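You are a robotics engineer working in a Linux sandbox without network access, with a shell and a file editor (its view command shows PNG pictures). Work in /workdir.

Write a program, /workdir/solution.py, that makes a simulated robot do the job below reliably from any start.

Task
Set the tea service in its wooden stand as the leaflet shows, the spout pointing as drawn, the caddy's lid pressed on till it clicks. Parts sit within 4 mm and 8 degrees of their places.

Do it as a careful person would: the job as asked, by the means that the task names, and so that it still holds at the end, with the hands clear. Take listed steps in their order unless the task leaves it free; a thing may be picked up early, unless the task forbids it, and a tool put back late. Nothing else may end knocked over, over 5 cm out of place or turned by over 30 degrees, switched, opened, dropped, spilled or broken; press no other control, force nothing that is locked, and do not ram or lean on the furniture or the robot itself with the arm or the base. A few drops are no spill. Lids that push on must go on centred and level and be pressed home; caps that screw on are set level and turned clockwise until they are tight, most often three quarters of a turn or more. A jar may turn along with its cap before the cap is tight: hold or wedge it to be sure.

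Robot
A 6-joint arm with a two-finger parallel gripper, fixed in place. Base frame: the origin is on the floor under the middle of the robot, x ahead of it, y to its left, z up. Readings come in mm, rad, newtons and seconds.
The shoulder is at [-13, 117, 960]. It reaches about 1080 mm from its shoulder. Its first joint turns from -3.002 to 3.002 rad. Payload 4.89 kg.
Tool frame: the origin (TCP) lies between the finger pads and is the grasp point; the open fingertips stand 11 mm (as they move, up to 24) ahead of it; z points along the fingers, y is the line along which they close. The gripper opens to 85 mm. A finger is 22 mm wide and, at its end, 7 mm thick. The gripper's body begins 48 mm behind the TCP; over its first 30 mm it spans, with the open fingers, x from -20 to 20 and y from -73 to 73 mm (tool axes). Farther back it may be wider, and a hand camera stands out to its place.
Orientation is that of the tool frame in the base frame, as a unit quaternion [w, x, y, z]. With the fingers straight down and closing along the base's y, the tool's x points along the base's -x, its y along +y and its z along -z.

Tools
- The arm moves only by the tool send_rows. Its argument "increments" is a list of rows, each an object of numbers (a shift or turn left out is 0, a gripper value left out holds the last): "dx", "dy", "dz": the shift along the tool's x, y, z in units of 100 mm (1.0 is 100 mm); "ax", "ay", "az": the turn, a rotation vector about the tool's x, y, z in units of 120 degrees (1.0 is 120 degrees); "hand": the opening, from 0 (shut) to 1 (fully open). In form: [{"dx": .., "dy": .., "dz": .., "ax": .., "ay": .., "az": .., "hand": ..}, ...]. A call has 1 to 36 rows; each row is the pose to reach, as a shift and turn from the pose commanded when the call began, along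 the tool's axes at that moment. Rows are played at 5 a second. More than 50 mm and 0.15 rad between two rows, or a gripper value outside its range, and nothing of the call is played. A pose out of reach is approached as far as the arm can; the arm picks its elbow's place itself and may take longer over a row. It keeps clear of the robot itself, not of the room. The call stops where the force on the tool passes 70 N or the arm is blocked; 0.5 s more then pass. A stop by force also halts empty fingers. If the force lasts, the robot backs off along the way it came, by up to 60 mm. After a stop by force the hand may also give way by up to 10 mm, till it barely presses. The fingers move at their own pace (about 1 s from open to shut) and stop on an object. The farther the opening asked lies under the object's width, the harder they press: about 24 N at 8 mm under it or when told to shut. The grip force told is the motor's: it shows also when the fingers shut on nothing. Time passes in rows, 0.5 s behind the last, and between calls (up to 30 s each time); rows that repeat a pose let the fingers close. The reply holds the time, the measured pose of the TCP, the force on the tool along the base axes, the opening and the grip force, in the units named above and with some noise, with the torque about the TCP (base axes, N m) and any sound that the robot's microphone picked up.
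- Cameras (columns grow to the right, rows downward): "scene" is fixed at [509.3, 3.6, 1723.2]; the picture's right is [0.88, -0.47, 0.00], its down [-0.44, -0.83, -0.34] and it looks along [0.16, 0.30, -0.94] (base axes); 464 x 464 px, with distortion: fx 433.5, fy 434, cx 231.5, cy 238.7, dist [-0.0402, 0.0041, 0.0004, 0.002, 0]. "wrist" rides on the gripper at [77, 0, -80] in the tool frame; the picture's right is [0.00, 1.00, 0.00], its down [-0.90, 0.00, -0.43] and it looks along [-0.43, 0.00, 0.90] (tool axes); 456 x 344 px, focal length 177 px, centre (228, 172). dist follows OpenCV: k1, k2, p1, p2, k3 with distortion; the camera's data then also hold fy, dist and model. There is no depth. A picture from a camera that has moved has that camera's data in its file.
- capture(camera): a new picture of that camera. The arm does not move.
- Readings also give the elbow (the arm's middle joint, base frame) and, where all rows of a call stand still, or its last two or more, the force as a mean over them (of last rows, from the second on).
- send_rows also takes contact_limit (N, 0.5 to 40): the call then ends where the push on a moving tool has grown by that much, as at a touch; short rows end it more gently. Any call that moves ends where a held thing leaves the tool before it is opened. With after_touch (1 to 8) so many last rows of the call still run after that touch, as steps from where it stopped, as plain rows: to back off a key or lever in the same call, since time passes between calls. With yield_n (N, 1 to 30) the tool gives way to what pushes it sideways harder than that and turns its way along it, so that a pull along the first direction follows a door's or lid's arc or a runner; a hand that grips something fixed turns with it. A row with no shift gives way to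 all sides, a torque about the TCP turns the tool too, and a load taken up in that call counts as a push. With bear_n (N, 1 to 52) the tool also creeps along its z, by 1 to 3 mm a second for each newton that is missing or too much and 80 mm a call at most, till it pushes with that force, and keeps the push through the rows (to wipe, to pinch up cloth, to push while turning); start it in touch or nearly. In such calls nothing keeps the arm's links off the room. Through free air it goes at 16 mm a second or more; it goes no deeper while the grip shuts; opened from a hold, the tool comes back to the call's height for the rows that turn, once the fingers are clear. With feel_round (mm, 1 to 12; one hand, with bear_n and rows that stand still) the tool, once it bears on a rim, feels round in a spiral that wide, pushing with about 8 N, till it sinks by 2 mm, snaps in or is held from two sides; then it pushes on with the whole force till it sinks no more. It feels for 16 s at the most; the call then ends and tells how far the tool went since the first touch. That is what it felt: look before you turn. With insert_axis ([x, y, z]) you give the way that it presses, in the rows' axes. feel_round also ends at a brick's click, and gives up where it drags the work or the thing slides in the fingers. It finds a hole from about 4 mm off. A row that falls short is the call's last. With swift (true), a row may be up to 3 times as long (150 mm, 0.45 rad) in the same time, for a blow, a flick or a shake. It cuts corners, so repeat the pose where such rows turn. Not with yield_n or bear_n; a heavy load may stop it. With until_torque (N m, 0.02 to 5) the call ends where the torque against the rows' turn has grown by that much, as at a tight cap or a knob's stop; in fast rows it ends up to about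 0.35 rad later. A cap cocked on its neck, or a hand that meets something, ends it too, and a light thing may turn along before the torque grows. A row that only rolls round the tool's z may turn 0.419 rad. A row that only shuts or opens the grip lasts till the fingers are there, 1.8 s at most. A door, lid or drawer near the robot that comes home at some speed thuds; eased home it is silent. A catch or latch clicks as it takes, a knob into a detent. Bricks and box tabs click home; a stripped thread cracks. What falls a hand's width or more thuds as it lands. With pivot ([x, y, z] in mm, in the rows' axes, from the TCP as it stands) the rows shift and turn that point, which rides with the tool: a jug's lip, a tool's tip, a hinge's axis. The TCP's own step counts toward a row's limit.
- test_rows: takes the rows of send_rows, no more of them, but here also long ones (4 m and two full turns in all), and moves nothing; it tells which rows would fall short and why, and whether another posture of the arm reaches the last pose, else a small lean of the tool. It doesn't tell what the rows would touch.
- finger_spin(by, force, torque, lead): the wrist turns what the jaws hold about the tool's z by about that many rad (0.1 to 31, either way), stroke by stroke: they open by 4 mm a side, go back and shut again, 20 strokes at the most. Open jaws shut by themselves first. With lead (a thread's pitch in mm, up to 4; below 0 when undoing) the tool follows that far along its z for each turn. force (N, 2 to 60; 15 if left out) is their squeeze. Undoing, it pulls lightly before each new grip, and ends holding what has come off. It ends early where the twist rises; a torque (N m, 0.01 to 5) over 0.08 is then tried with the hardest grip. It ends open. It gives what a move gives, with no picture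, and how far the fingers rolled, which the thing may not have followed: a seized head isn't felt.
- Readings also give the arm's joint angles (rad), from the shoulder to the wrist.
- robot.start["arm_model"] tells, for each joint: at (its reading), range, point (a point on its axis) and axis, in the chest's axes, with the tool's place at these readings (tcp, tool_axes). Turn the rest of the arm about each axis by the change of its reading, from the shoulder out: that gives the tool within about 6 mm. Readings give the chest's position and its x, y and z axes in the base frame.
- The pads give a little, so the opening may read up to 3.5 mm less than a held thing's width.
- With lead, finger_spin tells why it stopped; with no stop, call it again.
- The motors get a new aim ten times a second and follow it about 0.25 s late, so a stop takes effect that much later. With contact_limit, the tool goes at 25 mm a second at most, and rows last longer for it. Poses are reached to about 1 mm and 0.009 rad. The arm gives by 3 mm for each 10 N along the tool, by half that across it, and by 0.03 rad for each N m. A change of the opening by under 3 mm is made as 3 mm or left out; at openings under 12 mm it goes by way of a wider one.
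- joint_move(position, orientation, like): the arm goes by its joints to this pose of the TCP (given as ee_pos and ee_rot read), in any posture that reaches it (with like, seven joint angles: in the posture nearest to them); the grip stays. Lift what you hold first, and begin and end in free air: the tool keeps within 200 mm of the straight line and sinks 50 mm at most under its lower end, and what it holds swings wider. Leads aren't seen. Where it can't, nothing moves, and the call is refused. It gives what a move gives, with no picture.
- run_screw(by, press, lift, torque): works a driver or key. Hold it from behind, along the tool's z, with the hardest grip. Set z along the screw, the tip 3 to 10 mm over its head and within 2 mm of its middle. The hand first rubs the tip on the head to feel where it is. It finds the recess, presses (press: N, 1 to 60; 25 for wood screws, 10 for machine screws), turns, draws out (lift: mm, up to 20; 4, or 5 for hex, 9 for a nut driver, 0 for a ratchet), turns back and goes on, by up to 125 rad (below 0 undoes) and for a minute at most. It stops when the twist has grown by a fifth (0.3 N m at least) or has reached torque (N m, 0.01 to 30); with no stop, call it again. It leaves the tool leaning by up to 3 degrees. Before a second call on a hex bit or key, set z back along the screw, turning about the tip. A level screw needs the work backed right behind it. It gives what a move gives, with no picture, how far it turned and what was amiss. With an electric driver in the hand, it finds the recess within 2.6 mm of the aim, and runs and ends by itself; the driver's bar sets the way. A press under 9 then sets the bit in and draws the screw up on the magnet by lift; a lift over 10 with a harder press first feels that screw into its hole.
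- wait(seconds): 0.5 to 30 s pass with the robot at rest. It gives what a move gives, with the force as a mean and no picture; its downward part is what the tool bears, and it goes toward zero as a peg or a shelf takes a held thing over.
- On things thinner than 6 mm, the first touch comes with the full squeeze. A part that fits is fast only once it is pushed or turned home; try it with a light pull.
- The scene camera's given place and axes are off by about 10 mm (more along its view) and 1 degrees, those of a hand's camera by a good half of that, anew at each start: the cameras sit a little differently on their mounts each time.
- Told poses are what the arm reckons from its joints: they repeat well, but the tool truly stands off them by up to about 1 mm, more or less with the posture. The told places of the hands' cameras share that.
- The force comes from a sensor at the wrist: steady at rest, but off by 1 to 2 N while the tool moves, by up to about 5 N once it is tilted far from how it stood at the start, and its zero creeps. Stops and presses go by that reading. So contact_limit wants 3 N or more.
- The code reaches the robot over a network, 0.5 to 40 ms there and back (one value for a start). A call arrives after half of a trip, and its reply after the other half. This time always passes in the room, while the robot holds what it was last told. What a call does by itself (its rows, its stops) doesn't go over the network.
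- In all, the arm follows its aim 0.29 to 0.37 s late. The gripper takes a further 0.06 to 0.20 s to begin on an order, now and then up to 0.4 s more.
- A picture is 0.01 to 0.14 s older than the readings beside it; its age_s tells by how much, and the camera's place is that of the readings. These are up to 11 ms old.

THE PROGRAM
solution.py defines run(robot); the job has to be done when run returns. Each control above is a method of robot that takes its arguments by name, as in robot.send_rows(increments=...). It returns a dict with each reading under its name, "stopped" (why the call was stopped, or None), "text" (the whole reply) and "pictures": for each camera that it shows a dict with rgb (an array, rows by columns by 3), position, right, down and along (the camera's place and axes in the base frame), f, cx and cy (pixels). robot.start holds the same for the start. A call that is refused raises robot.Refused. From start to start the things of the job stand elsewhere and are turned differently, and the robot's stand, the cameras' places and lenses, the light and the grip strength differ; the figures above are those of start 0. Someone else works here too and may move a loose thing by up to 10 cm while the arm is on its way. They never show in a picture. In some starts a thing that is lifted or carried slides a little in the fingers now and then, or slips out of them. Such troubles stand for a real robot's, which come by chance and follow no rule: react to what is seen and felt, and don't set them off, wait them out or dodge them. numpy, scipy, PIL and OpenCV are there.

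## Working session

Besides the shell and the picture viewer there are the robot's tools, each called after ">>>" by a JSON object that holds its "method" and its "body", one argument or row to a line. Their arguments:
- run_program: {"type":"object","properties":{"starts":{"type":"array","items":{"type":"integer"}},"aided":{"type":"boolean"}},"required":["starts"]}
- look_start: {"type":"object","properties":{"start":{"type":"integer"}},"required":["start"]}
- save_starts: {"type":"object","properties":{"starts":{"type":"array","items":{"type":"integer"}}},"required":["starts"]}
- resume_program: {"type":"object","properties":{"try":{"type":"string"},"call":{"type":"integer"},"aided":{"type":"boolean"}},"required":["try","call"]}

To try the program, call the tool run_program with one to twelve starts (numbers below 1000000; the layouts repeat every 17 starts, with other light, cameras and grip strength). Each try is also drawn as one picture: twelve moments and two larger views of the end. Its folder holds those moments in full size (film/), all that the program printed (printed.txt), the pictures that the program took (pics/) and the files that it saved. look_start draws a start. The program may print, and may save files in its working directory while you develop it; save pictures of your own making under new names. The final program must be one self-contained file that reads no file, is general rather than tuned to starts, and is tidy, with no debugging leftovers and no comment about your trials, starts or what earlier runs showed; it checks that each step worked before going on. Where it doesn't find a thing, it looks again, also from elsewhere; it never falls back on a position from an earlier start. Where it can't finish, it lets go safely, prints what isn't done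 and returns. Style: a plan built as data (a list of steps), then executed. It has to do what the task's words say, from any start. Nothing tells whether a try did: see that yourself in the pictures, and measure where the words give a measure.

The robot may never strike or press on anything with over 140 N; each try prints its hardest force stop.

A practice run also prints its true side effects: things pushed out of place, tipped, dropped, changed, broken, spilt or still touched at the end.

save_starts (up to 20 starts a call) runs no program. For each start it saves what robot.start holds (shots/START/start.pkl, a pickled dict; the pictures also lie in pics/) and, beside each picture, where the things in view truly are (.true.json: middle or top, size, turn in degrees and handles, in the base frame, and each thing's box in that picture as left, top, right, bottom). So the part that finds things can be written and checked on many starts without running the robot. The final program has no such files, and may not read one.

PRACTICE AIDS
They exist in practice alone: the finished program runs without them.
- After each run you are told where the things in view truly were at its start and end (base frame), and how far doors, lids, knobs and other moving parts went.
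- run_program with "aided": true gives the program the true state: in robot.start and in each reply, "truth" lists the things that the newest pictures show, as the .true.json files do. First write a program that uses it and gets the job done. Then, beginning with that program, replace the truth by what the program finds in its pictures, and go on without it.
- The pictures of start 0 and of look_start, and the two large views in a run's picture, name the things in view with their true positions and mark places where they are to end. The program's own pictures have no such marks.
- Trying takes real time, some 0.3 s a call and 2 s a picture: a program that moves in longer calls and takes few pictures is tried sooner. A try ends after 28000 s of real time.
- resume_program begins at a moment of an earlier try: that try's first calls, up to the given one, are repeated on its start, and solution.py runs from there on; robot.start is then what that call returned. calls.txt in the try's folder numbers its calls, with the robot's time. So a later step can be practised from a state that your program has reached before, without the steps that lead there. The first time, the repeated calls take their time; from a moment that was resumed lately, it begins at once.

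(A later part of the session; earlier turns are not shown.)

```bash
cd /workdir; cat src/c_vision.py src/d_search.py
```

```text
# ------------------------------------------------------------------ pictures

# Each material's hues, log(red / green) and log(blue / green), as strokes: from, to, width, share.
FELT_HUE = np.array([0.2, -0.69])
NEUTRAL = (-0.02, -0.02, 0.05, -0.15, 0.035)
CELADON = [(-0.24, -0.17, 0.1, -0.5, 0.05, 0.8), (-0.1, -0.12, -0.1, -0.35, 0.05, 0.2)]
HUES = {
    NOTHING: [(-0.17, 0.07, -0.05, -0.03, 0.03, 0.85), (0.0, -0.06, 0.09, -0.2, 0.035, 0.15)],
    GLAZE: CELADON,
    RIM: CELADON,
    WHITE: [(0.02, -0.1, 0.06, -0.22, 0.035, 0.9), (-0.1, -0.2, 0.12, -0.3, 0.05, 0.1)],
    CLAY: [(0.4, -0.24, 0.78, -0.55, 0.065, 1.0)],
    HOLLOW: [(0.5, -0.35, 1.0, -0.7, 0.15, 0.6), (0.8, -0.2, 1.6, -0.4, 0.2, 0.4)],
    LACQUER: [(0.85, -0.55, 1.9, -0.8, 0.2, 0.9), (0.35, -0.2, 0.8, -0.7, 0.12, 0.1)],
    TEA: [(-0.04, -0.26, 0.05, -0.26, 0.05, 0.9), (0.05, -0.26, 0.6, -0.35, 0.06, 0.1)],
    GOLD: [(0.48, -1.0, 0.55, -1.9, 0.1, 0.8), (0.25, -0.8, 0.3, -1.4, 0.1, 0.2)],
    GILT: [(0.3, -1.2, 0.2, -0.95, 0.07, 0.7), (0.2, -0.95, 0.0, -0.45, 0.05, 0.18), (0, -0.45, 0, -0.03, 0.03, 0.12)],
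    STEEL: [NEUTRAL + (0.8,), (0.1, -0.25, 0.32, -0.7, 0.05, 0.2)],
    SHEEN: [NEUTRAL + (1.0,)],
    MESH: [NEUTRAL + (1.0,)],
    WALNUT: [(0.1, -0.08, 0.5, -0.38, 0.045, 0.75), (0.45, -0.45, 0.5, -0.9, 0.08, 0.25)],
    POCKET: [(0.42, -0.5, 0.48, -1.1, 0.1, 0.7), (0.2, -0.7, 0.45, -0.3, 0.08, 0.3)],
    FELT: [(0.19, -0.68, 0.24, -0.72, 0.04, 1.0)],
    BOARD: [(0.17, -0.38, 0.29, -0.56, 0.03, 1.0)],
}
HUE_LOW, HUE_STEP, HUE_CELLS = np.array([-0.6, -2.0]), 0.02, 128
BRIGHTNESS = np.array([10, 16, 25, 40, 70, 140])


def hue_table():
    """Log likelihood of each material, by brightness (dark hues are noisy) and hue."""
    hues = HUE_LOW + HUE_STEP * (np.indices((HUE_CELLS, HUE_CELLS)).transpose(1, 2, 0) + 0.5)
    table = np.full((len(BRIGHTNESS), HUE_CELLS, HUE_CELLS, len(HUES)), 0.15)
    for material, strokes in HUES.items():
        for *ends, width, share in strokes:
            start, run = np.array(ends[:2]), np.subtract(ends[2:], ends[:2])
            nearest = start + np.clip((hues - start) @ run / (run @ run), 0, 1)[..., None] * run
            spread = np.hypot(width, 1.5 / BRIGHTNESS)[:, None, None]
            area = 2 * np.pi * spread ** 2 + 2.5 * spread * np.linalg.norm(run)
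            table[..., material] += share / area * np.exp(-0.5 * ((hues - nearest) ** 2).sum(2) / spread ** 2)
    return np.log(table).astype(np.float32)


HUE_TABLE = hue_table()


class Mount:
    """What has been learnt about the hand camera: its offset from the told pose, and its colour cast."""

    def __init__(self):
        self.error = np.zeros(6)
        self.cast = np.zeros(2)

    @property
    def offset(self):
        return pose(self.error[:3], turn(self.error[3:]))


class View:
    """A picture of the hand camera, prepared for fitting shapes to it."""

    def __init__(self, picture, mount, tool, gap):
        self.rgb, self.mount, self.tool, self.gap = picture["rgb"], mount, tool, gap
        axes = np.array([picture["right"], picture["down"], picture["along"]], float).T
        self.told = pose(picture["position"], Rotation.from_matrix(axes).as_matrix())
        self.focal = float(picture["f"])
        self.centre = np.array([picture["cx"], picture["cy"]]) - 0.5
        smooth = cv2.GaussianBlur(self.rgb.astype(np.float32), (0, 0), 0.7)
        grey = smooth.mean(2)
        self.signal = np.dstack([grey, 1.2 * (smooth[..., 0] - smooth[..., 1]), 0.8 * (smooth[..., 2] - smooth[..., 1])])
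        self.level = cv2.GaussianBlur(grey, (0, 0), 2.0) + 20
        self.hue = np.log(smooth[..., [0, 2]] + 4) - np.log(smooth[..., 1:2] + 4)
        self.shade = np.digitize(grey, BRIGHTNESS[1:] * 0.8).astype(np.uint8)
        self.free = self.unhidden()
        gx, gy = (cv2.Sobel(self.signal, -1, k, 1 - k) / (8 * self.level[..., None]) for k in (1, 0))
        grain = np.dstack([(a * b).sum(2) for a, b in ((gx, gx), (gx, gy), (gy, gy))]) * self.free[..., None]
        grain = cv2.GaussianBlur(grain, (0, 0), 0.9)
        self.grain = grain / (grain[..., :1] + grain[..., 2:] + 0.04 ** 2)

    @property
    def pose(self):
        return self.told @ self.mount.offset

    def from_hand(self):
        """The same view, with poses counted in the tool frame."""
        view = copy.copy(self)
        view.told, view.tool = inverse(self.tool) @ self.told, pose()
        return view

    def project(self, points):
        local = carry(inverse(self.pose), points)
        return local[..., :2] / np.maximum(local[..., 2:], 1.0) * self.focal + self.centre

    def rays(self, pixels):
        flat = (pixels - self.centre) / self.focal
        return unit(np.column_stack([flat, np.ones(len(flat))])) @ self.pose[:3, :3].T

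    def likelihood(self, rows, columns):
        """The log likelihood of every material at these pixels."""
        cell = np.clip((self.hue[rows, columns] - self.mount.cast - HUE_LOW) / HUE_STEP, 0, HUE_CELLS - 1).astype(int)
        return HUE_TABLE[self.shade[rows, columns], cell[..., 0], cell[..., 1]]

    def unhidden(self):
        """The part of the picture that the hand doesn't cover."""
        free = np.zeros(self.rgb.shape[:2], np.uint8)
        free[2:-2, 2:-2] = 1
        margin = 1.5 if self.mount.error.any() else 7.0
        for low, high in hand_boxes(self.gap)[:9]:
            corners = box_points(np.maximum(low, -80) - margin, high + margin, 1e3)
            outline = cv2.convexHull(np.int32(self.project(carry(self.tool, corners)).round()))
            cv2.fillConvexPoly(free, outline, 0)
        return free.astype(np.float32)


def sample(image, pixels):
    """The picture's values at rows of pixels (any number of rows, by any number of columns)."""
    return cv2.remap(image, np.float32(pixels), None, cv2.INTER_LINEAR, borderMode=cv2.BORDER_REPLICATE)


Body = namedtuple("Body", "shape pose")


def hidden(eye, points, others):
    """Which points lie behind other bodies."""
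    result = np.zeros(len(points), bool)
    far = np.linalg.norm(points - eye, axis=1)
    rays = (points - eye) / far[:, None]
    for shape, place in others:
        offset = carry(place, shape.middle) - eye
        near = np.flatnonzero(offset @ offset - (rays @ offset) ** 2 < shape.span ** 2)
        if len(near):
            depth = shape.cast(carry(inverse(place), eye), rays[near] @ place[:3, :3])[0]
            result[near[depth < far[near] - 2]] = True
    return result


class Outline:
    """The edges of a body in one view."""

    def __init__(self, view, body, others=()):
        eye = view.pose[:3, 3]
        local = carry(inverse(body.pose), eye)
        edges = visible_edges(body.shape, local, np.linalg.norm(local - body.shape.middle) / view.focal)
        points = carry(body.pose, edges.points)
        keep = (points - eye) @ view.pose[:3, 2] > 20
        if keep.any():
            keep &= (sample(view.free, view.project(points)[None])[0] > 0.99) & ~hidden(eye, points, others)
        self.view, self.edges = view, Edges(*(column[keep] for column in edges))
        self.count = int(keep.sum())

    def place(self, body_pose):
        """The edge points in the room and in the picture, and the edges' normals there."""
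        points = carry(body_pose, self.edges.points)
        axes = self.view.pose[:3, :3]
        normals = unit((self.edges.across @ body_pose[:3, :3].T @ axes)[:, :2])
        return points, self.view.project(points), normals

    def evidence(self, pixels, normals, steps):
        """How much the picture looks like each edge, at steps along its normal (0 to 1)."""
        view = self.view
        line = pixels[:, None] + steps[None, :, None] * normals[:, None]
        along = (normals[:, ::-1] * [-1, 1])[:, None]
        change = sum(sample(view.signal, line + 0.6 * normals[:, None] + k * along)
                     - sample(view.signal, line - 0.6 * normals[:, None] + k * along) for k in (-1, 0, 1)) / 3
        strength = np.linalg.norm(change, axis=2) / sample(view.level, line) * (sample(view.free, line) > 0.99)
        return strength

    def hold(self, body_pose, shifts):
        """For each shift of the body: roughly how well the picture bears out its edges (0 to 1)."""
        points, _, normals = self.place(body_pose)
        x, y = normals.T
        grain = sample(self.view.grain, self.view.project(points + shifts[:, None]))
        return (grain * np.column_stack([x * x, 2 * x * y, y * y])).sum(2).mean(1)

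    def matches(self, body_pose, width):
        """For each edge: how far the picture's edge lies from it, in pixels, and a weight."""
        points, pixels, normals = self.place(body_pose)
        steps = np.arange(-2.5 * width - 1, 2.5 * width + 1.01, 0.5)
        strength = self.evidence(pixels, normals, steps)
        left, mid, right = strength[:, :-2], strength[:, 1:-1], strength[:, 2:]
        peaks = (mid > left) & (mid >= right)
        where = steps[1:-1] + 0.25 * (right - left) / np.maximum(2 * mid - left - right, 1e-6) * peaks
        weight = peaks * mid ** 2 / (mid ** 2 + 0.08 ** 2) * np.exp(-0.5 * (where / width) ** 2)
        total = weight.sum(1)
        return points, normals, (weight * where).sum(1) / (total + 1e-6), total / (total + 0.15)


def fit(body, views, others=(), widths=(3, 2, 1.4, 1, 0.7), stiffness=(0,) * 6, anchor=None, mount=None):
    """Moves a body till its edges lie on those of the views.  stiffness (shift, then turn)
    ties it to the anchor pose; with a mount, the camera's offset is fitted too."""
    shape, place = body
    anchor = place if anchor is None else anchor
    tie = np.diag(np.concatenate([stiffness, [0.03] * 3, [5e3] * 3]))
    damping = np.diag([0.05] * 3 + [20.0] * 3 + ([0] * 6 if mount else [1e12] * 6))
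    for width in widths:
        outlines = [o for o in (Outline(v, Body(shape, place), others) for v in views) if o.count > 5]
        for _ in range(3):
            middle = carry(place, shape.middle)
            drift = np.concatenate([middle - carry(anchor, shape.middle),
                                    turn_vector(place[:3, :3] @ anchor[:3, :3].T),
                                    mount.error if mount else np.zeros(6)])
            normal, pull = tie + damping, -tie @ drift
            for outline in outlines:
                camera = outline.view.pose
                points, normals, offsets, weights = outline.matches(place, width)
                local = carry(inverse(camera), points)
                slope = np.column_stack([normals, -(normals * local[:, :2]).sum(1) / local[:, 2]])
                slope *= outline.view.focal / local[:, 2:]
                world = slope @ camera[:3, :3].T
                rows = np.hstack([world, np.cross(points - middle, world), -slope, -np.cross(local, slope)])
                normal = normal + rows.T @ (rows * weights[:, None])
                pull = pull + rows.T @ (offsets * weights)
            step = np.linalg.solve(normal, pull)
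            axes = turn(step[3:6]) @ place[:3, :3]
            place = pose(middle + step[:3] - axes @ shape.middle, axes)
            if mount:
                mount.error = mount.error + step[6:]
    return Body(shape, place)


# ------------------------------------------------------------------ finding things

LEVEL = (0, 0, 0, 1e9, 1e9, 0)
LOOSE = (0.02, 0.02, 0.3, 30, 30, 30)
IN_PADS = (1, 300, 1, 1e5, 5e2, 2e3)

# The materials that give each part away; the parts are looked for in this order, the plainest to see first.
TELLING = {"teapot": [CLAY, HOLLOW], "pitcher": [GLAZE, WHITE], "teapot lid": [CLAY], "cup": [GLAZE, WHITE],
           "caddy": [LACQUER], "caddy lid": [GOLD, GILT], "strainer": [STEEL, SHEEN]}


def support(body, views, others=()):
    """The share of a body's edges that the views bear out."""
    outlines = [o for o in (Outline(v, body, others) for v in views) if o.count > 5]
    weights = [o.matches(body.pose, 0.7)[3] for o in outlines]
    return float(np.concatenate(weights).mean()) if weights else 0.0


def ground_grid(middle, half, cell, height):
    """Points of a level square, as an array of x by y by 3."""
    steps = np.arange(-half, half + cell / 2, cell)
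    x, y = np.meshgrid(middle[0] + steps, middle[1] + steps, indexing="ij")
    return np.dstack([x, y, np.full(x.shape, height)])


def find_stand(view, heights):
    """Matches the pattern of the pockets at every turn and height; gives the match and the stand."""
    cell, best = 5.0, (-1.0, None)
    yellow = -view.hue[..., 0] - view.hue[..., 1]
    spots = ground_grid((0, 0), 165, cell, 0)
    patterns = []
    for degrees in range(0, 360, 4):
        local = spots @ about_z(degrees)
        inside = (np.abs(local[..., :2]) < STAND.size[:2] / 2 - 3).all(2)
        felt = (np.linalg.norm(local[..., None, :2] - STAND.pockets[:, :2], axis=3) < STAND.pockets[:, 2] - 2).any(2)
        pattern = (felt - felt[inside].mean()) * inside
        patterns.append((degrees, np.float32(pattern / np.linalg.norm(pattern)), np.float32(inside)))
    for height in heights:
        grid = ground_grid(view.pose[:2, 3] + [150, 0], 600, cell, height)
        pixels = view.project(grid)
        seen = sample(view.free, pixels)
        picture = np.clip(sample(yellow, pixels), -0.3, 0.6) * seen
        for degrees, pattern, inside in patterns:
            match, total, squares = (cv2.matchTemplate(image, kernel, cv2.TM_CCORR) for image, kernel in
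                                     ((picture, pattern), (picture, inside), (picture ** 2, inside)))
            match /= np.sqrt(np.maximum(squares - total ** 2 / inside.sum(), 0) + 4)
            at = np.unravel_index(match.argmax(), match.shape)
            if match[at] > best[0]:
                best = float(match[at]), Body(STAND, pose(grid[tuple(np.add(at, len(spots) // 2))], about_z(degrees)))
    return best


def colour_cast(stand, views):
    """The camera's colour cast, from the felt in the empty pockets."""
    floors = carry(stand.pose, np.vstack([circle(8) * r / 3 + [x, y, -STAND.depth] for x, y, r in STAND.pockets]))
    hues = []
    for view in views:
        eye, pixels = view.pose[:3, 3], view.project(floors)[None]
        clear = (sample(view.free, pixels)[0] > 0.99) & ~hidden(eye, floors, [stand])
        hues.append(sample(view.hue, pixels)[0][clear])
    return np.median(np.vstack(hues), 0) - FELT_HUE


def find_tray(stand, views):
    """The board under the stand: the place and turn at which it covers most of its colour."""
    cell, height = 4.0, stand.pose[2, 3] - STAND.size[2]
    grid = ground_grid(stand.pose[:2, 3], 600, cell, height)
    votes, count = np.zeros(grid.shape[:2], np.float32), 0.5
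    for view in views:
        odds = view.likelihood(slice(None), slice(None))
        pixels = view.project(grid)
        seen = sample(view.free, pixels)
        votes += seen * sample(np.clip(odds[..., BOARD] - odds[..., NOTHING], -2, 2), pixels)
        count = count + seen
    spots, best = ground_grid((0, 0), 340, cell, 0), (-np.inf, None)
    for degrees in range(0, 180, 2):
        pattern = np.float32((np.abs((spots @ about_z(degrees))[..., :2]) < TRAY.size[:2] / 2).all(2))
        match = cv2.matchTemplate(votes / count, pattern, cv2.TM_CCORR)
        at = np.unravel_index(match.argmax(), match.shape)
        if match[at] > best[0]:
            best = match[at], Body(TRAY, pose(grid[tuple(np.add(at, len(spots) // 2))], about_z(degrees)))
    return fit(best[1], views, [stand], widths=(4, 3, 2, 1.4, 1), stiffness=(0, 0, 1e6, 1e9, 1e9, 0))


class Patch:
    """Around a point: how much better each material explains a view than the known bodies do."""

    def __init__(self, view, middle, radius, known, stride=1):
        self.view, self.stride = view, stride
        eye, size = view.pose[:3, 3], np.array(view.free.shape[::-1])
        self.distance = np.linalg.norm(middle - eye)
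        box = view.project(middle + box_points([-radius] * 3, [radius] * 3, 1e4))
        self.corner = np.clip(box.min(0), 0, size - 2).astype(int)
        end = np.clip(box.max(0), self.corner + 2, size).astype(int)
        rows, columns = np.mgrid[self.corner[1]:end[1]:stride, self.corner[0]:end[0]:stride]
        rays = view.rays(np.column_stack([columns.ravel(), rows.ravel()]))
        depth, material = np.full(len(rays), np.inf), np.full(len(rays), NOTHING)
        for shape, place in known:
            offset = carry(place, shape.middle) - eye
            near = np.flatnonzero(offset @ offset - (rays @ offset) ** 2 < shape.span ** 2)
            far, met = shape.cast(carry(inverse(place), eye), rays[near] @ place[:3, :3])
            closer = far < depth[near]
            depth[near[closer]], material[near[closer]] = far[closer], met[closer]
        odds = view.likelihood(rows, columns)
        odds = np.clip(odds - np.take_along_axis(odds, material.reshape(rows.shape + (1,)), 2), -3, 3)
        self.odds = np.pad(odds * view.free[rows, columns, None], ((1, 1), (1, 1), (0, 0)))
        self.depth = np.pad(depth.reshape(rows.shape) * view.free[rows, columns].clip(1e-9), 1)
        self.depth[1:-1, 1:-1][view.free[rows, columns] == 0] = 0

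    def at(self, points):
        """The cells that points fall into, and which of the points show."""
        cells = np.clip((self.view.project(points) - self.corner) / self.stride + 1.5,
                        0, np.array(self.depth.shape[::-1]) - 1).astype(int)
        rows, columns = cells[..., 1], cells[..., 0]
        return rows, columns, self.depth[rows, columns] > np.linalg.norm(points - self.view.pose[:3, 3], axis=-1) - 8

    def gain(self, body, shifts):
        """For each shift of a body: the area that it explains, and the area that shows."""
        shape, place = body
        eye = carry(inverse(place), self.view.pose[:3, 3])
        sight = unit(shape.middle - eye)
        right = unit(np.cross(sight, [0.3, 0.5, 0.81]))
        step = shape.radius / (7 if len(shifts) > 1 else 16)
        grid = ground_grid((0, 0), shape.span * 1.1, step, 0).reshape(-1, 3)
        rays = unit(shape.middle + grid[:, :1] * right + grid[:, 1:2] * np.cross(sight, right) - eye)
        depth, material = shape.cast(eye, rays)
        met = material != NOTHING
        rows, columns, shows = self.at(carry(place, eye + rays[met] * depth[met, None]) + shifts[:, None])
        cell = (step * self.distance / np.linalg.norm(middle_of(body) + shifts - self.view.pose[:3, 3], axis=1)) ** 2
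        return (self.odds[rows, columns, material[met]] * shows).sum(1) * cell / 3, shows.sum(1) * cell


def rest_height(point, ground):
    """The height of the furniture under a point; ground is the tray and the stand."""
    tray, stand = ground
    height = tray.pose[2, 3] - TRAY.size[2]
    for shape, place in (tray, stand):
        local = carry(inverse(place), point)
        if (np.abs(local[:2]) < shape.size[:2] / 2).all():
            sunk = (np.linalg.norm(shape.pockets[:, :2] - local[:2], axis=1) < shape.pockets[:, 2] / 3).any()
            height = place[2, 3] - shape.depth * sunk
    return height


def resting(shape, spot, axes, height):
    """The pose of a shape so turned that lies on a level at this height, with its middle over a spot."""
    lowest = ((shape.skin - shape.middle) @ axes[2]).min()
    return pose(np.array([spot[0], spot[1], height - lowest]) - axes @ shape.middle, axes)


def attitudes(kind):
    """The ways that a part may stand, lean or lie."""
    lying = 55 if kind in ("strainer", "teapot lid") else 87
    axes = [np.eye(3)] + [tipped(20, toward) for toward in range(0, 360, 45)]
    if kind == "teapot":
        return [a @ about_z(spout) for a in axes[:1] + axes[1::2] for spout in range(0, 360, 20)]
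    return axes + [tipped(lying, toward) for toward in range(0, 360, 24)] + [tipped(180, 0)]


class Sighting(namedtuple("Sighting", "body gain colour edges area")):
    @property
    def score(self):
        return self.colour + 2 * self.edges

    @property
    def sure(self):
        return self.edges > 0.56 and self.score > 1.3


def judge(body, views, known, patches=None):
    """How well a body agrees with the views, in colour and in edges."""
    patches = patches or [Patch(v, middle_of(body), body.shape.span, known) for v in views]
    gain, area = np.sum([p.gain(body, np.zeros((1, 3))) for p in patches], 0)[:, 0]
    edges = support(body, views, known)
    return Sighting(body, (gain + 2 * area * (edges - 0.4)) / len(views), gain / max(area, 300), edges, area / len(views))


def best_views(views, point, count):
    """The nearest views that show the surroundings of a point."""
    around = point + circle(12) * 35

    def merit(view):
        return sample(view.free, view.project(around)[None]).mean() ** 3 / np.linalg.norm(point - view.pose[:3, 3])

    ranked = sorted(views, key=merit, reverse=True)[:count]
    return [v for v in ranked if merit(v) > 0.25 * merit(ranked[0])] or ranked[:1]


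def ranked(trials, shifts, patches):
    """The trial bodies, each at its best shift, the likeliest first."""
    scored = []
    for body in trials:
        gains = np.zeros(len(shifts))
        for patch in patches:
            outline, (gain, area) = Outline(patch.view, body), patch.gain(body, shifts)
            gains += gain + (2 * area * (outline.hold(body.pose, shifts) - 0.4) if outline.count > 5 else 0)
        scored.append((gains.max(), Body(body.shape, shifted(body.pose, shifts[gains.argmax()]))))
    return [body for _, body in sorted(scored, key=lambda item: -item[0])]


def sinking(body, tray):
    """How deep a body would reach into the tray or the table."""
    skin = carry(inverse(tray.pose) @ body.pose, body.shape.skin)
    return -min(TRAY.distance(skin).min(), skin[:, 2].min() + TRAY.size[2], 0)


def search_part(kind, spot, views, known, guesses=(), reach=15):
    """The pose of a part near a spot that agrees best with the views; known begins with the tray and the stand."""
    shape = SHAPES[kind]
    height = rest_height(spot, known[:2])
    middle = np.array([spot[0], spot[1], height + shape.height / 2])
    patches = [Patch(v, middle, shape.span + reach, known) for v in views]
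    trials = ranked([Body(shape, resting(shape, spot, axes, height)) for axes in attitudes(kind)],
                    ground_grid((0, 0), reach, 3, 0).reshape(-1, 3), patches)
    upright = next(body for body in trials if tilt_of(body.pose) < 1)

    def refined(body):
        return judge(fit(body, views, known, (2.5, 1.6, 1, 0.7), LOOSE), views, known, patches)

    def merit(sighting):
        return sighting.gain - 0.06 * sighting.area * max(0.0, sinking(sighting.body, known[0]) - 2)

    best = max(map(refined, [*guesses, upright] + [body for body in trials[:4] if body is not upright]), key=merit)
    if len(shape.beads):
        turns = [best.body.pose @ pose(axes=about_z(degrees)) for degrees in (0, -12, 12, 168, 180, 192)]
        best = max([best] + [refined(Body(shape, place)) for place in turns], key=merit)
    return best


def search_hold(before, pivot, view, known):
    """The pose of a held part, which may have slid and swung between the pads; all in the tool frame."""
    patches = [Patch(view, middle_of(before), before.shape.span + 15, known)]
    swung = [Body(before.shape, pose(pivot, turn([0, swing, 0])) @ shifted(before.pose, -pivot))
             for swing in np.linspace(-0.42, 0.42, 13)]
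    shifts = ground_grid((0, 0), 14, 1.4, 0).reshape(-1, 3)[:, [0, 2, 1]]
    trials = ranked(swung[6:7], shifts, patches) + ranked(swung, shifts, patches)[:7]
    kept, slid, *rest = [judge(fit(body, [view], known, (1.6, 1.2, 1, 0.7, 0.7), IN_PADS), [view], known, patches)
                         for body in [before] + trials]
    return max([(kept.score + 0.22, kept), (slid.score + 0.1, slid)] + [(s.score, s) for s in rest],
               key=lambda option: option[0])[1]


def stood_up(sighting, views, known):
    """The part as standing level, unless the views tell clearly that it leans."""
    body = sighting.body
    if tilt_of(body.pose) > 12:
        return body
    level = fit(Body(body.shape, levelled(body.pose)), views, known, (1.4, 1, 0.7), LEVEL)
    return level if judge(level, views, known).score > sighting.score - 0.2 else body


def likely_spots(kind, views, known, margin):
    """Spots up to a margin around the tray where a part's colour, or any round thing, is not explained yet."""
    shape, cell, tray, half = SHAPES[kind], 4.0, known[0], TRAY.size[0] / 2 + margin + 40
    grid = ground_grid(tray.pose[:2, 3], half, cell, tray.pose[2, 3] + shape.height / 2)
    blur = 0.45 * shape.radius / cell
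    colour, curves, seen = 0, 0, 0.7
    for view in views:
        patch = Patch(view, tray.pose[:3, 3], half + 80, known, stride=2)
        rows, columns, shows = patch.at(grid)
        colour += ndimage.gaussian_filter(patch.odds[..., TELLING[kind]].max(2)[rows, columns].clip(0) * shows, blur)
        grain = sample(view.grain, view.project(grid)) * shows[..., None]
        xx, xy, yy = cv2.split(cv2.GaussianBlur(grain, (0, 0), 1.2 * blur))
        curves += xx + yy - np.hypot(xx - yy, 2 * xy)
        seen += ndimage.gaussian_filter(1.0 * shows, blur)
    heat = (colour / seen + 0.5) * (curves / seen + 0.02)
    inside = (np.abs(carry(inverse(tray.pose), grid)[..., :2]) - TRAY.size[:2] / 2).max(2) < margin
    heat *= inside
    for body in known[2:]:
        heat[np.linalg.norm(grid - middle_of(body), axis=2) < body.shape.radius + 8] = 0
    peaks = np.argwhere((heat == ndimage.maximum_filter(heat, 9)) & (heat > 0.15 * heat.max()))
    return [grid[tuple(at)] for at in sorted(peaks, key=lambda at: -heat[tuple(at)])[:9]]


def overlap(a, b):
    """How deep one part reaches into another."""
    return -min(other.shape.distance(carry(inverse(other.pose) @ one.pose, np.vstack([one.shape.skin, one.shape.middle]))).min()
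                for one, other in ((a, b), (b, a)))


def find_parts(kind, count, views, known, margin):
    """Up to so many parts of a kind that the views show, the surest first."""
    sightings = [search_part(kind, spot, best_views(views, spot, 4), known)
                 for spot in likely_spots(kind, views, known, margin)]
    found = []
    for sighting in sorted(sightings, key=lambda s: -s.gain):
        if sighting.sure and all(overlap(sighting.body, body) < 7 for body in known[2:] + found):
            found.append(sighting.body)
    return found[:count]
```

```bash
cd /workdir; cat src/e_arm.py src/f_planning.py src/g_scene.py
```

```text
# ------------------------------------------------------------------ the arm

DOWN = np.diag([-1.0, 1.0, -1.0])
SHOULDER = np.array([60.0, 0.0, 960.0])
FULL_OPENING = 85.0

Posture = namedtuple("Posture", "swing roll stretch wrist")


class Trouble(Exception):
    """Something did not go as planned; the step is tried again from a new look."""


def posture(tool):
    """The arm's first and last joint (degrees), its stretch, and the middles of the wrist's joints."""
    centre = tool[:3, 3] - 242 * tool[:3, 2]
    out = centre - SHOULDER
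    swing = bearing(out) - np.degrees(np.arcsin(min(1.0, 133.8 / np.hypot(out[0], out[1]))))
    side = heading(swing + 90)
    ahead = unit(np.cross(tool[:3, 2], side))
    roll = bearing([-ahead @ tool[:3, 0], ahead @ tool[:3, 1]])
    wrist = centre - np.array([0 * ahead, 100 * ahead, 100 * ahead + 133.8 * side])
    return Posture(swing, roll, np.linalg.norm(wrist[2] - SHOULDER), wrist)


def lean_of(tool):
    return angle_between(-tool[:3, 2], UP)


def strain(tool):
    """How awkward a pose of the tool is for the arm; infinite where it is out of bounds."""
    if lean_of(tool) > 64:
        return np.inf
    arm = posture(tool)
    if not 300 < arm.stretch < 808 or abs(arm.roll) > 165:
        return np.inf
    return (lean_of(tool) / 30) ** 2 + 0.5 * (arm.roll / 150) ** 2 + max(0.0, arm.stretch - 770) / 15


def place_lean_yaw(tool):
    """A tool pose as numbers that can be blended without passing the last joint's stop."""
    lean = heading(bearing(-tool[:3, 2]) + 90) * np.radians(lean_of(tool))
    arm = posture(tool)
    near = arm.swing - arm.roll
    yaw = near + wrap(bearing(-turn(-lean) @ tool[:3, 0]) - near)
    return np.concatenate([tool[:3, 3], lean, [np.radians(yaw)]])


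def between(start, goal, pace):
    """Poses from one tool pose to another, at most pace apart."""
    a, b = place_lean_yaw(start), place_lean_yaw(goal)
    turning = np.linalg.norm(b[3:6] - a[3:6]) + abs(b[6] - a[6])
    count = int(max(np.linalg.norm(b[:3] - a[:3]) / pace, turning / 0.145)) + 1
    return [pose(p[:3], turn(p[3:6]) @ turn(UP * p[6]) @ DOWN) for p in np.linspace(a, b, count + 1)[1:]]


def backed(tool, by):
    """The tool drawn back and upward in the plane of its pads."""
    return shifted(tool, by * unit(UP - tool[:3, 1] * tool[2, 1] - tool[:3, 2]))


def raised(tool, height):
    return shifted(tool, UP * max(0.0, height - tool[2, 3]))


class Arm:
    """Sends the tool along paths of poses and keeps the newest readings."""

    def __init__(self, robot):
        self.robot, self.heard = robot, ""
        self.read(robot.start)
        self.aim, self.opening = self.tool, FULL_OPENING

    def read(self, reply):
        w, x, y, z = reply["ee_rot"]
        self.tool = pose(reply["ee_pos"], Rotation.from_quat([x, y, z, w]).as_matrix())
        self.gap, self.stopped = reply["finger_gap"], reply["stopped"]
        self.heard += str(reply.get("heard", ""))

    def play(self, path, **options):
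        """Follows a path; tells whether it got to the end without a stop."""
        while path:
            rows = []
            for target in path[:36]:
                step = inverse(self.aim) @ target
                turning = turn_vector(step[:3, :3])
                if np.linalg.norm(turning) > 2.8:
                    break
                values = [*step[:3, 3] / 100, *turning / np.radians(120), self.opening / FULL_OPENING]
                rows.append(dict(zip(("dx", "dy", "dz", "ax", "ay", "az", "hand"), map(float, values))))
            try:
                self.read(self.robot.send_rows(increments=rows, **options))
            except self.robot.Refused as refusal:
                raise Trouble(f"a move was refused ({refusal})") from refusal
            self.aim, path = path[len(rows) - 1], path[len(rows):]
            if self.stopped or np.linalg.norm(self.tool[:3, 3] - self.aim[:3, 3]) > 3:
                self.aim = self.tool
                return False
        return True

    def go(self, corners, pace=45):
        """Moves through free air, along straight lines from corner to corner."""
        path = [self.aim]
        for corner in corners:
            path += between(path[-1], corner, pace)
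        if not self.play(path[1:]):
            raise Trouble(f"the arm was stopped on its way ({self.stopped or 'out of reach'})")

    def feel(self, goal, pace, limit):
        """Moves toward a pose till something is touched; tells whether something was."""
        return not self.play(between(self.aim, goal, pace), contact_limit=limit)

    def bear_down(self, force, **options):
        """Pushes straight down with a force for a moment."""
        self.play([self.aim] * 7, bear_n=force, insert_axis=(-self.aim[2, :3]).tolist(), **options)
        self.aim = self.tool

    def back_off(self, by):
        """Draws back from a touch; the arm's give may leave it somewhat short."""
        self.play(between(self.aim, backed(self.aim, by), 12))

    def set_gap(self, opening):
        self.opening = min(opening, FULL_OPENING)
        for _ in range(3):
            before = self.gap
            self.play([self.aim])
            if abs(self.gap - self.opening) < 2 or abs(self.gap - before) < 0.5:
                break
# ------------------------------------------------------------------ choosing grips

# Where the pads meet a part (height over its foot), its width there, and how far the tips may pass that spot.
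Grip = namedtuple("Grip", "level width depths")
GRIPS = {"teapot": Grip(30, 71.4, (11, 7)), "teapot lid": Grip(25, 15.8, (6, 4)), "pitcher": Grip(56, 54.4, (18,)),
         "strainer": Grip(25, 57.8, (4.5,)), "caddy": Grip(50, 45.6, (15,)), "caddy lid": Grip(13, 46, (5.5,)),
         "cup": Grip(36, 45.2, (15, 11))}
PLAY = 13.0


def grasps(kind):
    """Poses of the tool in a part's frame, each with a small cost for being shallow or slanted."""
    level, width, depths = GRIPS[kind]
    for pitch in range(-180, 180, 12):
        for depth in depths:
            for yaw in range(0, 360, 5 if len(SHAPES[kind].beads) else 15):
                axes = about_z(yaw) @ turn([0, np.radians(pitch), 0]) @ DOWN
                yield pose(UP * level - axes[:, 2] * (fingertip(width) - depth), axes), 0.1 * (depths[0] - depth)


@lru_cache(maxsize=None)
def hand_points(gap):
    """Points on the hand, with the least room that each must have and the room that is wished for."""
    groups = [np.vstack([box_points(low, high, spacing) for low, high in boxes])
              for boxes, spacing in ((hand_boxes(gap)[:4], 5.5), (hand_boxes(gap)[4:-1], 11))]
    groups.append(np.vstack([circle(16) * 38 - UP * back for back in range(98, 240, 20)]))
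    return np.vstack([np.column_stack([points, np.tile(room, (len(points), 1))])
                      for points, room in zip(groups, ((1.2, 6), (4, 16), (8, 30)))])


def tightness(tool, points, bodies):
    """For each body, how near the points and the wrist come to it: 0 as wished, 1 the least room."""
    wrist = np.column_stack([posture(tool).wrist, [60] * 3, [100] * 3])
    points = np.vstack([np.column_stack([carry(tool, points[:, :3]), points[:, 3:]]), wrist])
    result = np.zeros(len(bodies))
    for i, body in enumerate(bodies):
        near = points[np.linalg.norm(points[:, :3] - middle_of(body), axis=1) < body.shape.span + points[:, 4]]
        room = body.shape.distance(carry(inverse(body.pose), near[:, :3]))
        result[i] = ((near[:, 4] - room) / (near[:, 4] - near[:, 3])).max(initial=0)
    return result


def crowding(tool, width, bodies):
    """The cost of coming down to a pose, gripping or letting go there, and rising again."""
    tight = np.zeros(len(bodies))
    for gap, lift in ((width + 5, 0), (width + PLAY, 0), (width + PLAY, 15), (width + PLAY, 35)):
        points = hand_points(min(gap, FULL_OPENING))
        tight = np.maximum(tight, tightness(backed(tool, lift), points, bodies))
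        if tight.max() > 1.3:
            return np.inf
    return 3 * (tight ** 2).sum() + 50 * np.maximum(tight - 1, 0).sum()


def pose_strain(tool):
    return max(strain(tool), strain(backed(tool, 55)))


class Releases:
    """The poses in which a part may be left, as (extra cost, pose), among the bodies around."""

    def __init__(self, kind, targets, bodies):
        self.width, self.round = GRIPS[kind].width, not len(SHAPES[kind].beads)
        self.targets, self.bodies, self.costs = targets, bodies, {}

    def cost(self, tool):
        key = (np.round(tool, 2) + 0.0).tobytes()
        if key not in self.costs:
            cost = pose_strain(tool)
            self.costs[key] = cost + crowding(tool, self.width, self.bodies) if cost < np.inf else cost
        return self.costs[key]

    def best(self, grasp, now, bound=np.inf):
        """The cost and the tool pose for leaving a part that is held by a grasp, the tool being now at a pose."""
        if self.round:
            grasp = pose(axes=about_z(90 - bearing(grasp[:3, 1]))) @ grasp
        best = (bound, None)
        for extra, target in self.targets:
            if extra < best[0]:
                tool = target @ grasp
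                cost = extra + 0.15 * (1 - tool[:3, 0] @ now[:3, 0]) + self.cost(tool)
                best = min(best, (cost, tool), key=lambda option: option[0])
        return best


def choose_grasp(kind, part, releases):
    """The grasp that costs least for taking a part and for leaving it."""
    options = [(extra + pose_strain(part.pose @ grasp), grasp) for grasp, extra in grasps(kind)]
    bound, best = np.inf, None
    for cost, grasp in sorted(options, key=lambda option: option[0]):
        if cost >= bound:
            break
        tool = part.pose @ grasp
        cost += crowding(tool, releases.width, releases.bodies + [part])
        if cost < bound:
            leaving, release = releases.best(grasp, tool, bound - cost)
            if release is not None:
                bound, best = cost + leaving, grasp
    if best is None:
        raise Trouble("no grip is free")
    return best


def all_round(place, extra=0.0):
    return [(extra, pose(place[:3, 3], about_z(degrees) @ place[:3, :3])) for degrees in range(0, 360, 15)]


def free_spots(tray, bodies, count):
    """The roomiest spots on the tray, apart from each other."""
    local = ground_grid((0, 0), TRAY.size[0] / 2, 15, 15).reshape(-1, 3)
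    spots = carry(tray.pose, local[(np.abs(local[:, :2]) < TRAY.size[:2] / 2 - 45).all(1)])
    room = np.min([shape.distance(carry(inverse(place), spots)) for shape, place in bodies], 0)
    for _ in range(count):
        spot = spots[room.argmax()]
        if room.max() > 40:
            yield spot - 15 * UP
        room = np.minimum(room, np.linalg.norm(spots - spot, axis=1) / 3)


def lowest_arc(start, goal, points, bodies):
    """Poses along the straight way from start to goal, lifted no more than it takes to pass the bodies."""
    line, needed = [start] + between(start, goal, 10), []
    for tool in line:
        lifts = (shifted(tool, UP * lift) for lift in range(0, 240, 6))
        needed.append(next((t for t in lifts if tightness(t, points, bodies).max(initial=0) < 0.1), tool)[2, 3])
    steps = np.arange(len(line))
    heights = (np.array(needed) - 12 * np.maximum(np.abs(steps[:, None] - steps) - 2, 0)).max(1)
    return [raised(tool, height) for tool, height in zip(line, heights)]


def view_pose(target, yaw, lean, distance, bodies, floor):
    """A tool pose that shows a point; yaw counts from the way out from the arm's foot."""
    outward = bearing(target - SHOULDER)
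    for extra in range(0, 60, 5):
        axes = tipped(-extra, outward) @ tipped(-lean, outward + yaw) @ about_z(outward + yaw) @ DOWN
        tool = pose(target - axes @ [35 - 0.2 * distance, 0, distance], axes)
        while tool[2, 3] < floor or tightness(tool, hand_points(FULL_OPENING), bodies).max(initial=0) > 0:
            tool = shifted(tool, 5 * (UP - axes[:, 2]))
        if posture(tool).stretch < 785:
            return tool
    raise Trouble("a place is out of reach")
# ------------------------------------------------------------------ looking around

TABLE = Slab((4000, 4000, 100), NOTHING)
LEAFLET = Slab((600, 520, 300), NOTHING)
PARTS = {**{kind: kind for kind in SHAPES if kind != "cup"}, **{f"cup {n}": "cup" for n in range(1, 5)}}


class Scene:
    """What is known of the things on the table, and the moves that find it out."""

    def __init__(self, robot):
        self.robot, self.arm, self.mount = robot, Arm(robot), Mount()
        self.tray = self.stand = self.held = None
        self.parts, self.searches = {}, 0

    def known(self, *without):
        return [self.tray, self.stand] + [body for name, body in self.parts.items() if name not in without]

    def carried(self):
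        return [Body(SHAPES[PARTS[name]], self.arm.tool @ inverse(grasp)) for name, grasp in filter(None, [self.held])]

    def obstacles(self, *without):
        """The known bodies, the table, and the slope behind them all where the leaflet stands."""
        if self.tray is None:
            return []
        back = self.tray.pose[:3, 1] * np.sign(self.tray.pose[:3, 1] @ (self.tray.pose[:3, 3] - SHOULDER))
        corners = np.vstack([carry(p, box_points(-s.size / 2, s.size / 2, 1e4)) for s, p in self.known()[:2]]
                            + [carry(p, s.skin) for s, p in self.parts.values()])
        table = shifted(self.tray.pose, -UP * TRAY.size[2])
        foot = table[:3, 3] + back * (((corners - table[:3, 3]) @ back).max() + 15)
        slope = pose(foot, tipped(-60, bearing(back)) @ about_z(bearing(back))) @ pose((300, 0, 0))
        return self.known(*without) + [Body(TABLE, table), Body(LEAFLET, slope)]

    @property
    def floor(self):
        """The height at which the empty hand passes over everything."""
        return self.stand.pose[2, 3] + 90

    def look(self):
        picture = self.robot.capture(camera="wrist")["pictures"]["wrist"]
        return View(picture, self.mount, self.arm.tool, self.arm.gap)

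    def travel(self, goal):
        """Takes the hand up, across and down; what it holds goes no higher than it must."""
        arm = self.arm
        if self.held:
            name, grasp = self.held
            skin = carry(inverse(grasp), SHAPES[PARTS[name]].skin)
            points = np.vstack([hand_points(round(arm.gap)), np.column_stack([skin, np.tile((4, 12), (len(skin), 1))])])
            arc, stride = lowest_arc(arm.aim, goal, points, self.obstacles()), 2
        else:
            ends = raised(arm.aim, self.floor), raised(goal, self.floor)
            arc, stride = lowest_arc(*ends, hand_points(FULL_OPENING), self.obstacles()), 4
        arm.go([arc[0], *arc[:-1:stride], arc[-1], arc[-1], goal], pace=12 * stride)

    def view_of(self, target, yaw, lean, distance):
        self.travel(view_pose(target, yaw, lean, distance, self.obstacles(), self.floor))
        return self.look()

    def spot_stand(self):
        """Looks down from high up, in one direction after another, till the stand shows."""
        for toward in (25, -10, 55, -45):
            self.arm.go([raised(self.arm.aim, 1000), pose(SHOULDER + 560 * heading(toward) + 160 * UP, DOWN)])
            view = self.look()
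            match, stand = find_stand(view, range(716, 840, 30) if self.stand is None else [self.stand.pose[2, 3]])
            if match > 0.45:
                self.stand = fit(stand, [view], widths=(3, 2, 1.4, 1), stiffness=LEVEL)
                return view
        raise Trouble("the stand is not to be seen")

    def calibrate(self):
        """Fits the stand and the camera's offset to views from all round, then finds the tray and the parts."""
        self.tray, self.mount.error = None, np.zeros(6)
        views = [self.spot_stand()]
        rounds = ([(-200, -50, 0, 210), (200, 10, 0, 210)],
                  [(0, 80, 20, 150), (0, 40, -12, 150), (0, -20, 25, 150), (0, -40, -12, 150), (0, -100, 20, 150)])
        for shots in rounds:
            middle = self.stand.pose[:3, 3]
            views += [self.view_of(middle + [-110 * bool(side), side, 0], *shot) for side, *shot in shots]
            self.stand = fit(self.stand, views, (), (6, 4, 3, 2, 1.4, 1, 0.7), LEVEL, mount=self.mount)
        if support(self.stand, views) < 0.65:
            raise Trouble("the stand's pictures do not agree")
        for view in views:
            view.free = view.unhidden()
        self.mount.cast = colour_cast(self.stand, views)
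        self.tray = find_tray(self.stand, views)
        self.search(views)

    def search(self, views=()):
        """Looks over the table for the parts whose place isn't known, from more places and farther out each time."""
        views, yaw = list(views), (0, -40, 40)[self.searches % 3]
        for margin, distance, shots in ((50, 210, [(-200, 0), (200, 0)] + [(0, -60), (0, 60)] * (not views)),
                                        (130, 160, [(x, y) for x in (-280, -90, 90, 280) for y in (-130, 100)]),
                                        (280, 240, [(x, y) for x in (380, -380) for y in (-100, 100)])):
            if len(self.parts) == len(PARTS):
                return
            views += [self.view_of(carry(self.tray.pose, (x, y, 0)), yaw, 10, distance) for x, y in shots]
            for kind in TELLING:
                names = [name for name in PARTS if PARTS[name] == kind and name not in self.parts]
                found = find_parts(kind, len(names), views, self.known(), margin) if names else []
                self.parts.update(zip(names, sorted(found, key=lambda b: middle_of(b) @ self.stand.pose[:3, 0])))
        self.searches += 1

    def measure(self, name):
        """Looks at a part from two sides and fits it anew; forgets it, and its neighbours, if they aren't there."""
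        body = self.parts[name]
        spot = middle_of(body)
        turns = sorted((-45, 45), key=lambda yaw: abs(posture(self.arm.aim).roll + yaw))
        views = [self.view_of(spot, yaw, 10, 110) for yaw in turns]
        sighting = search_part(PARTS[name], spot, views, self.known(name), [body])
        if sighting.sure:
            self.parts[name] = stood_up(sighting, views, self.known(name))
        else:
            del self.parts[name]
        for other, body in list(self.parts.items()):
            if other != name and np.linalg.norm(middle_of(body) - spot) < 130 and not self.on_stand(body):
                sighting = search_part(PARTS[other], middle_of(body), views, self.known(other), [body], reach=6)
                if sighting.area > 2 * body.shape.radius * body.shape.height and not sighting.sure:
                    del self.parts[other]

    def on_stand(self, body):
        return (np.abs(carry(inverse(self.stand.pose), middle_of(body))[:2]) < STAND.size[:2] / 2).all()

    def locate(self, name):
        """Measures a part, after a search for all parts whose place isn't known."""
        for _ in range(3):
            self.search()
            if name not in self.parts:
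                break
            count = len(self.parts)
            self.measure(name)
            if len(self.parts) == count:
                break
        if name not in self.parts:
            raise Trouble("it is not to be seen")

    def refit_stand(self, views):
        """Follows a small shift of the stand; tells whether it is borne out."""
        others = self.known()[2:] + self.carried()
        stand = fit(self.stand, views, others, (4, 3, 2, 1.4, 1, 0.7), (0, 0, 1e6, 1e9, 1e9, 0))
        if support(stand, views, others) < 0.6:
            return False
        if moved(stand, self.stand) > 1.5:
            self.stand = stand
        return True

    def review(self):
        """Looks over everything, and looks closer at what isn't as it was."""
        views = [self.view_of(carry(self.tray.pose, (x, 0, 0)), 0, 10, 190) for x in (-170, 0, 170)]
        if not self.refit_stand(views):
            self.spot_stand()
            views = [self.view_of(self.stand.pose[:3, 3], yaw, 10, 170) for yaw in (-50, 0, 50)]
            if not self.refit_stand(views):
                raise Trouble("the stand is not to be seen")
        for name, body in list(self.parts.items()):
            sighting = judge(body, best_views(views, middle_of(body), 2), self.known(name))
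            if not sighting.sure and not self.held and name in self.parts:
                self.measure(name)
```

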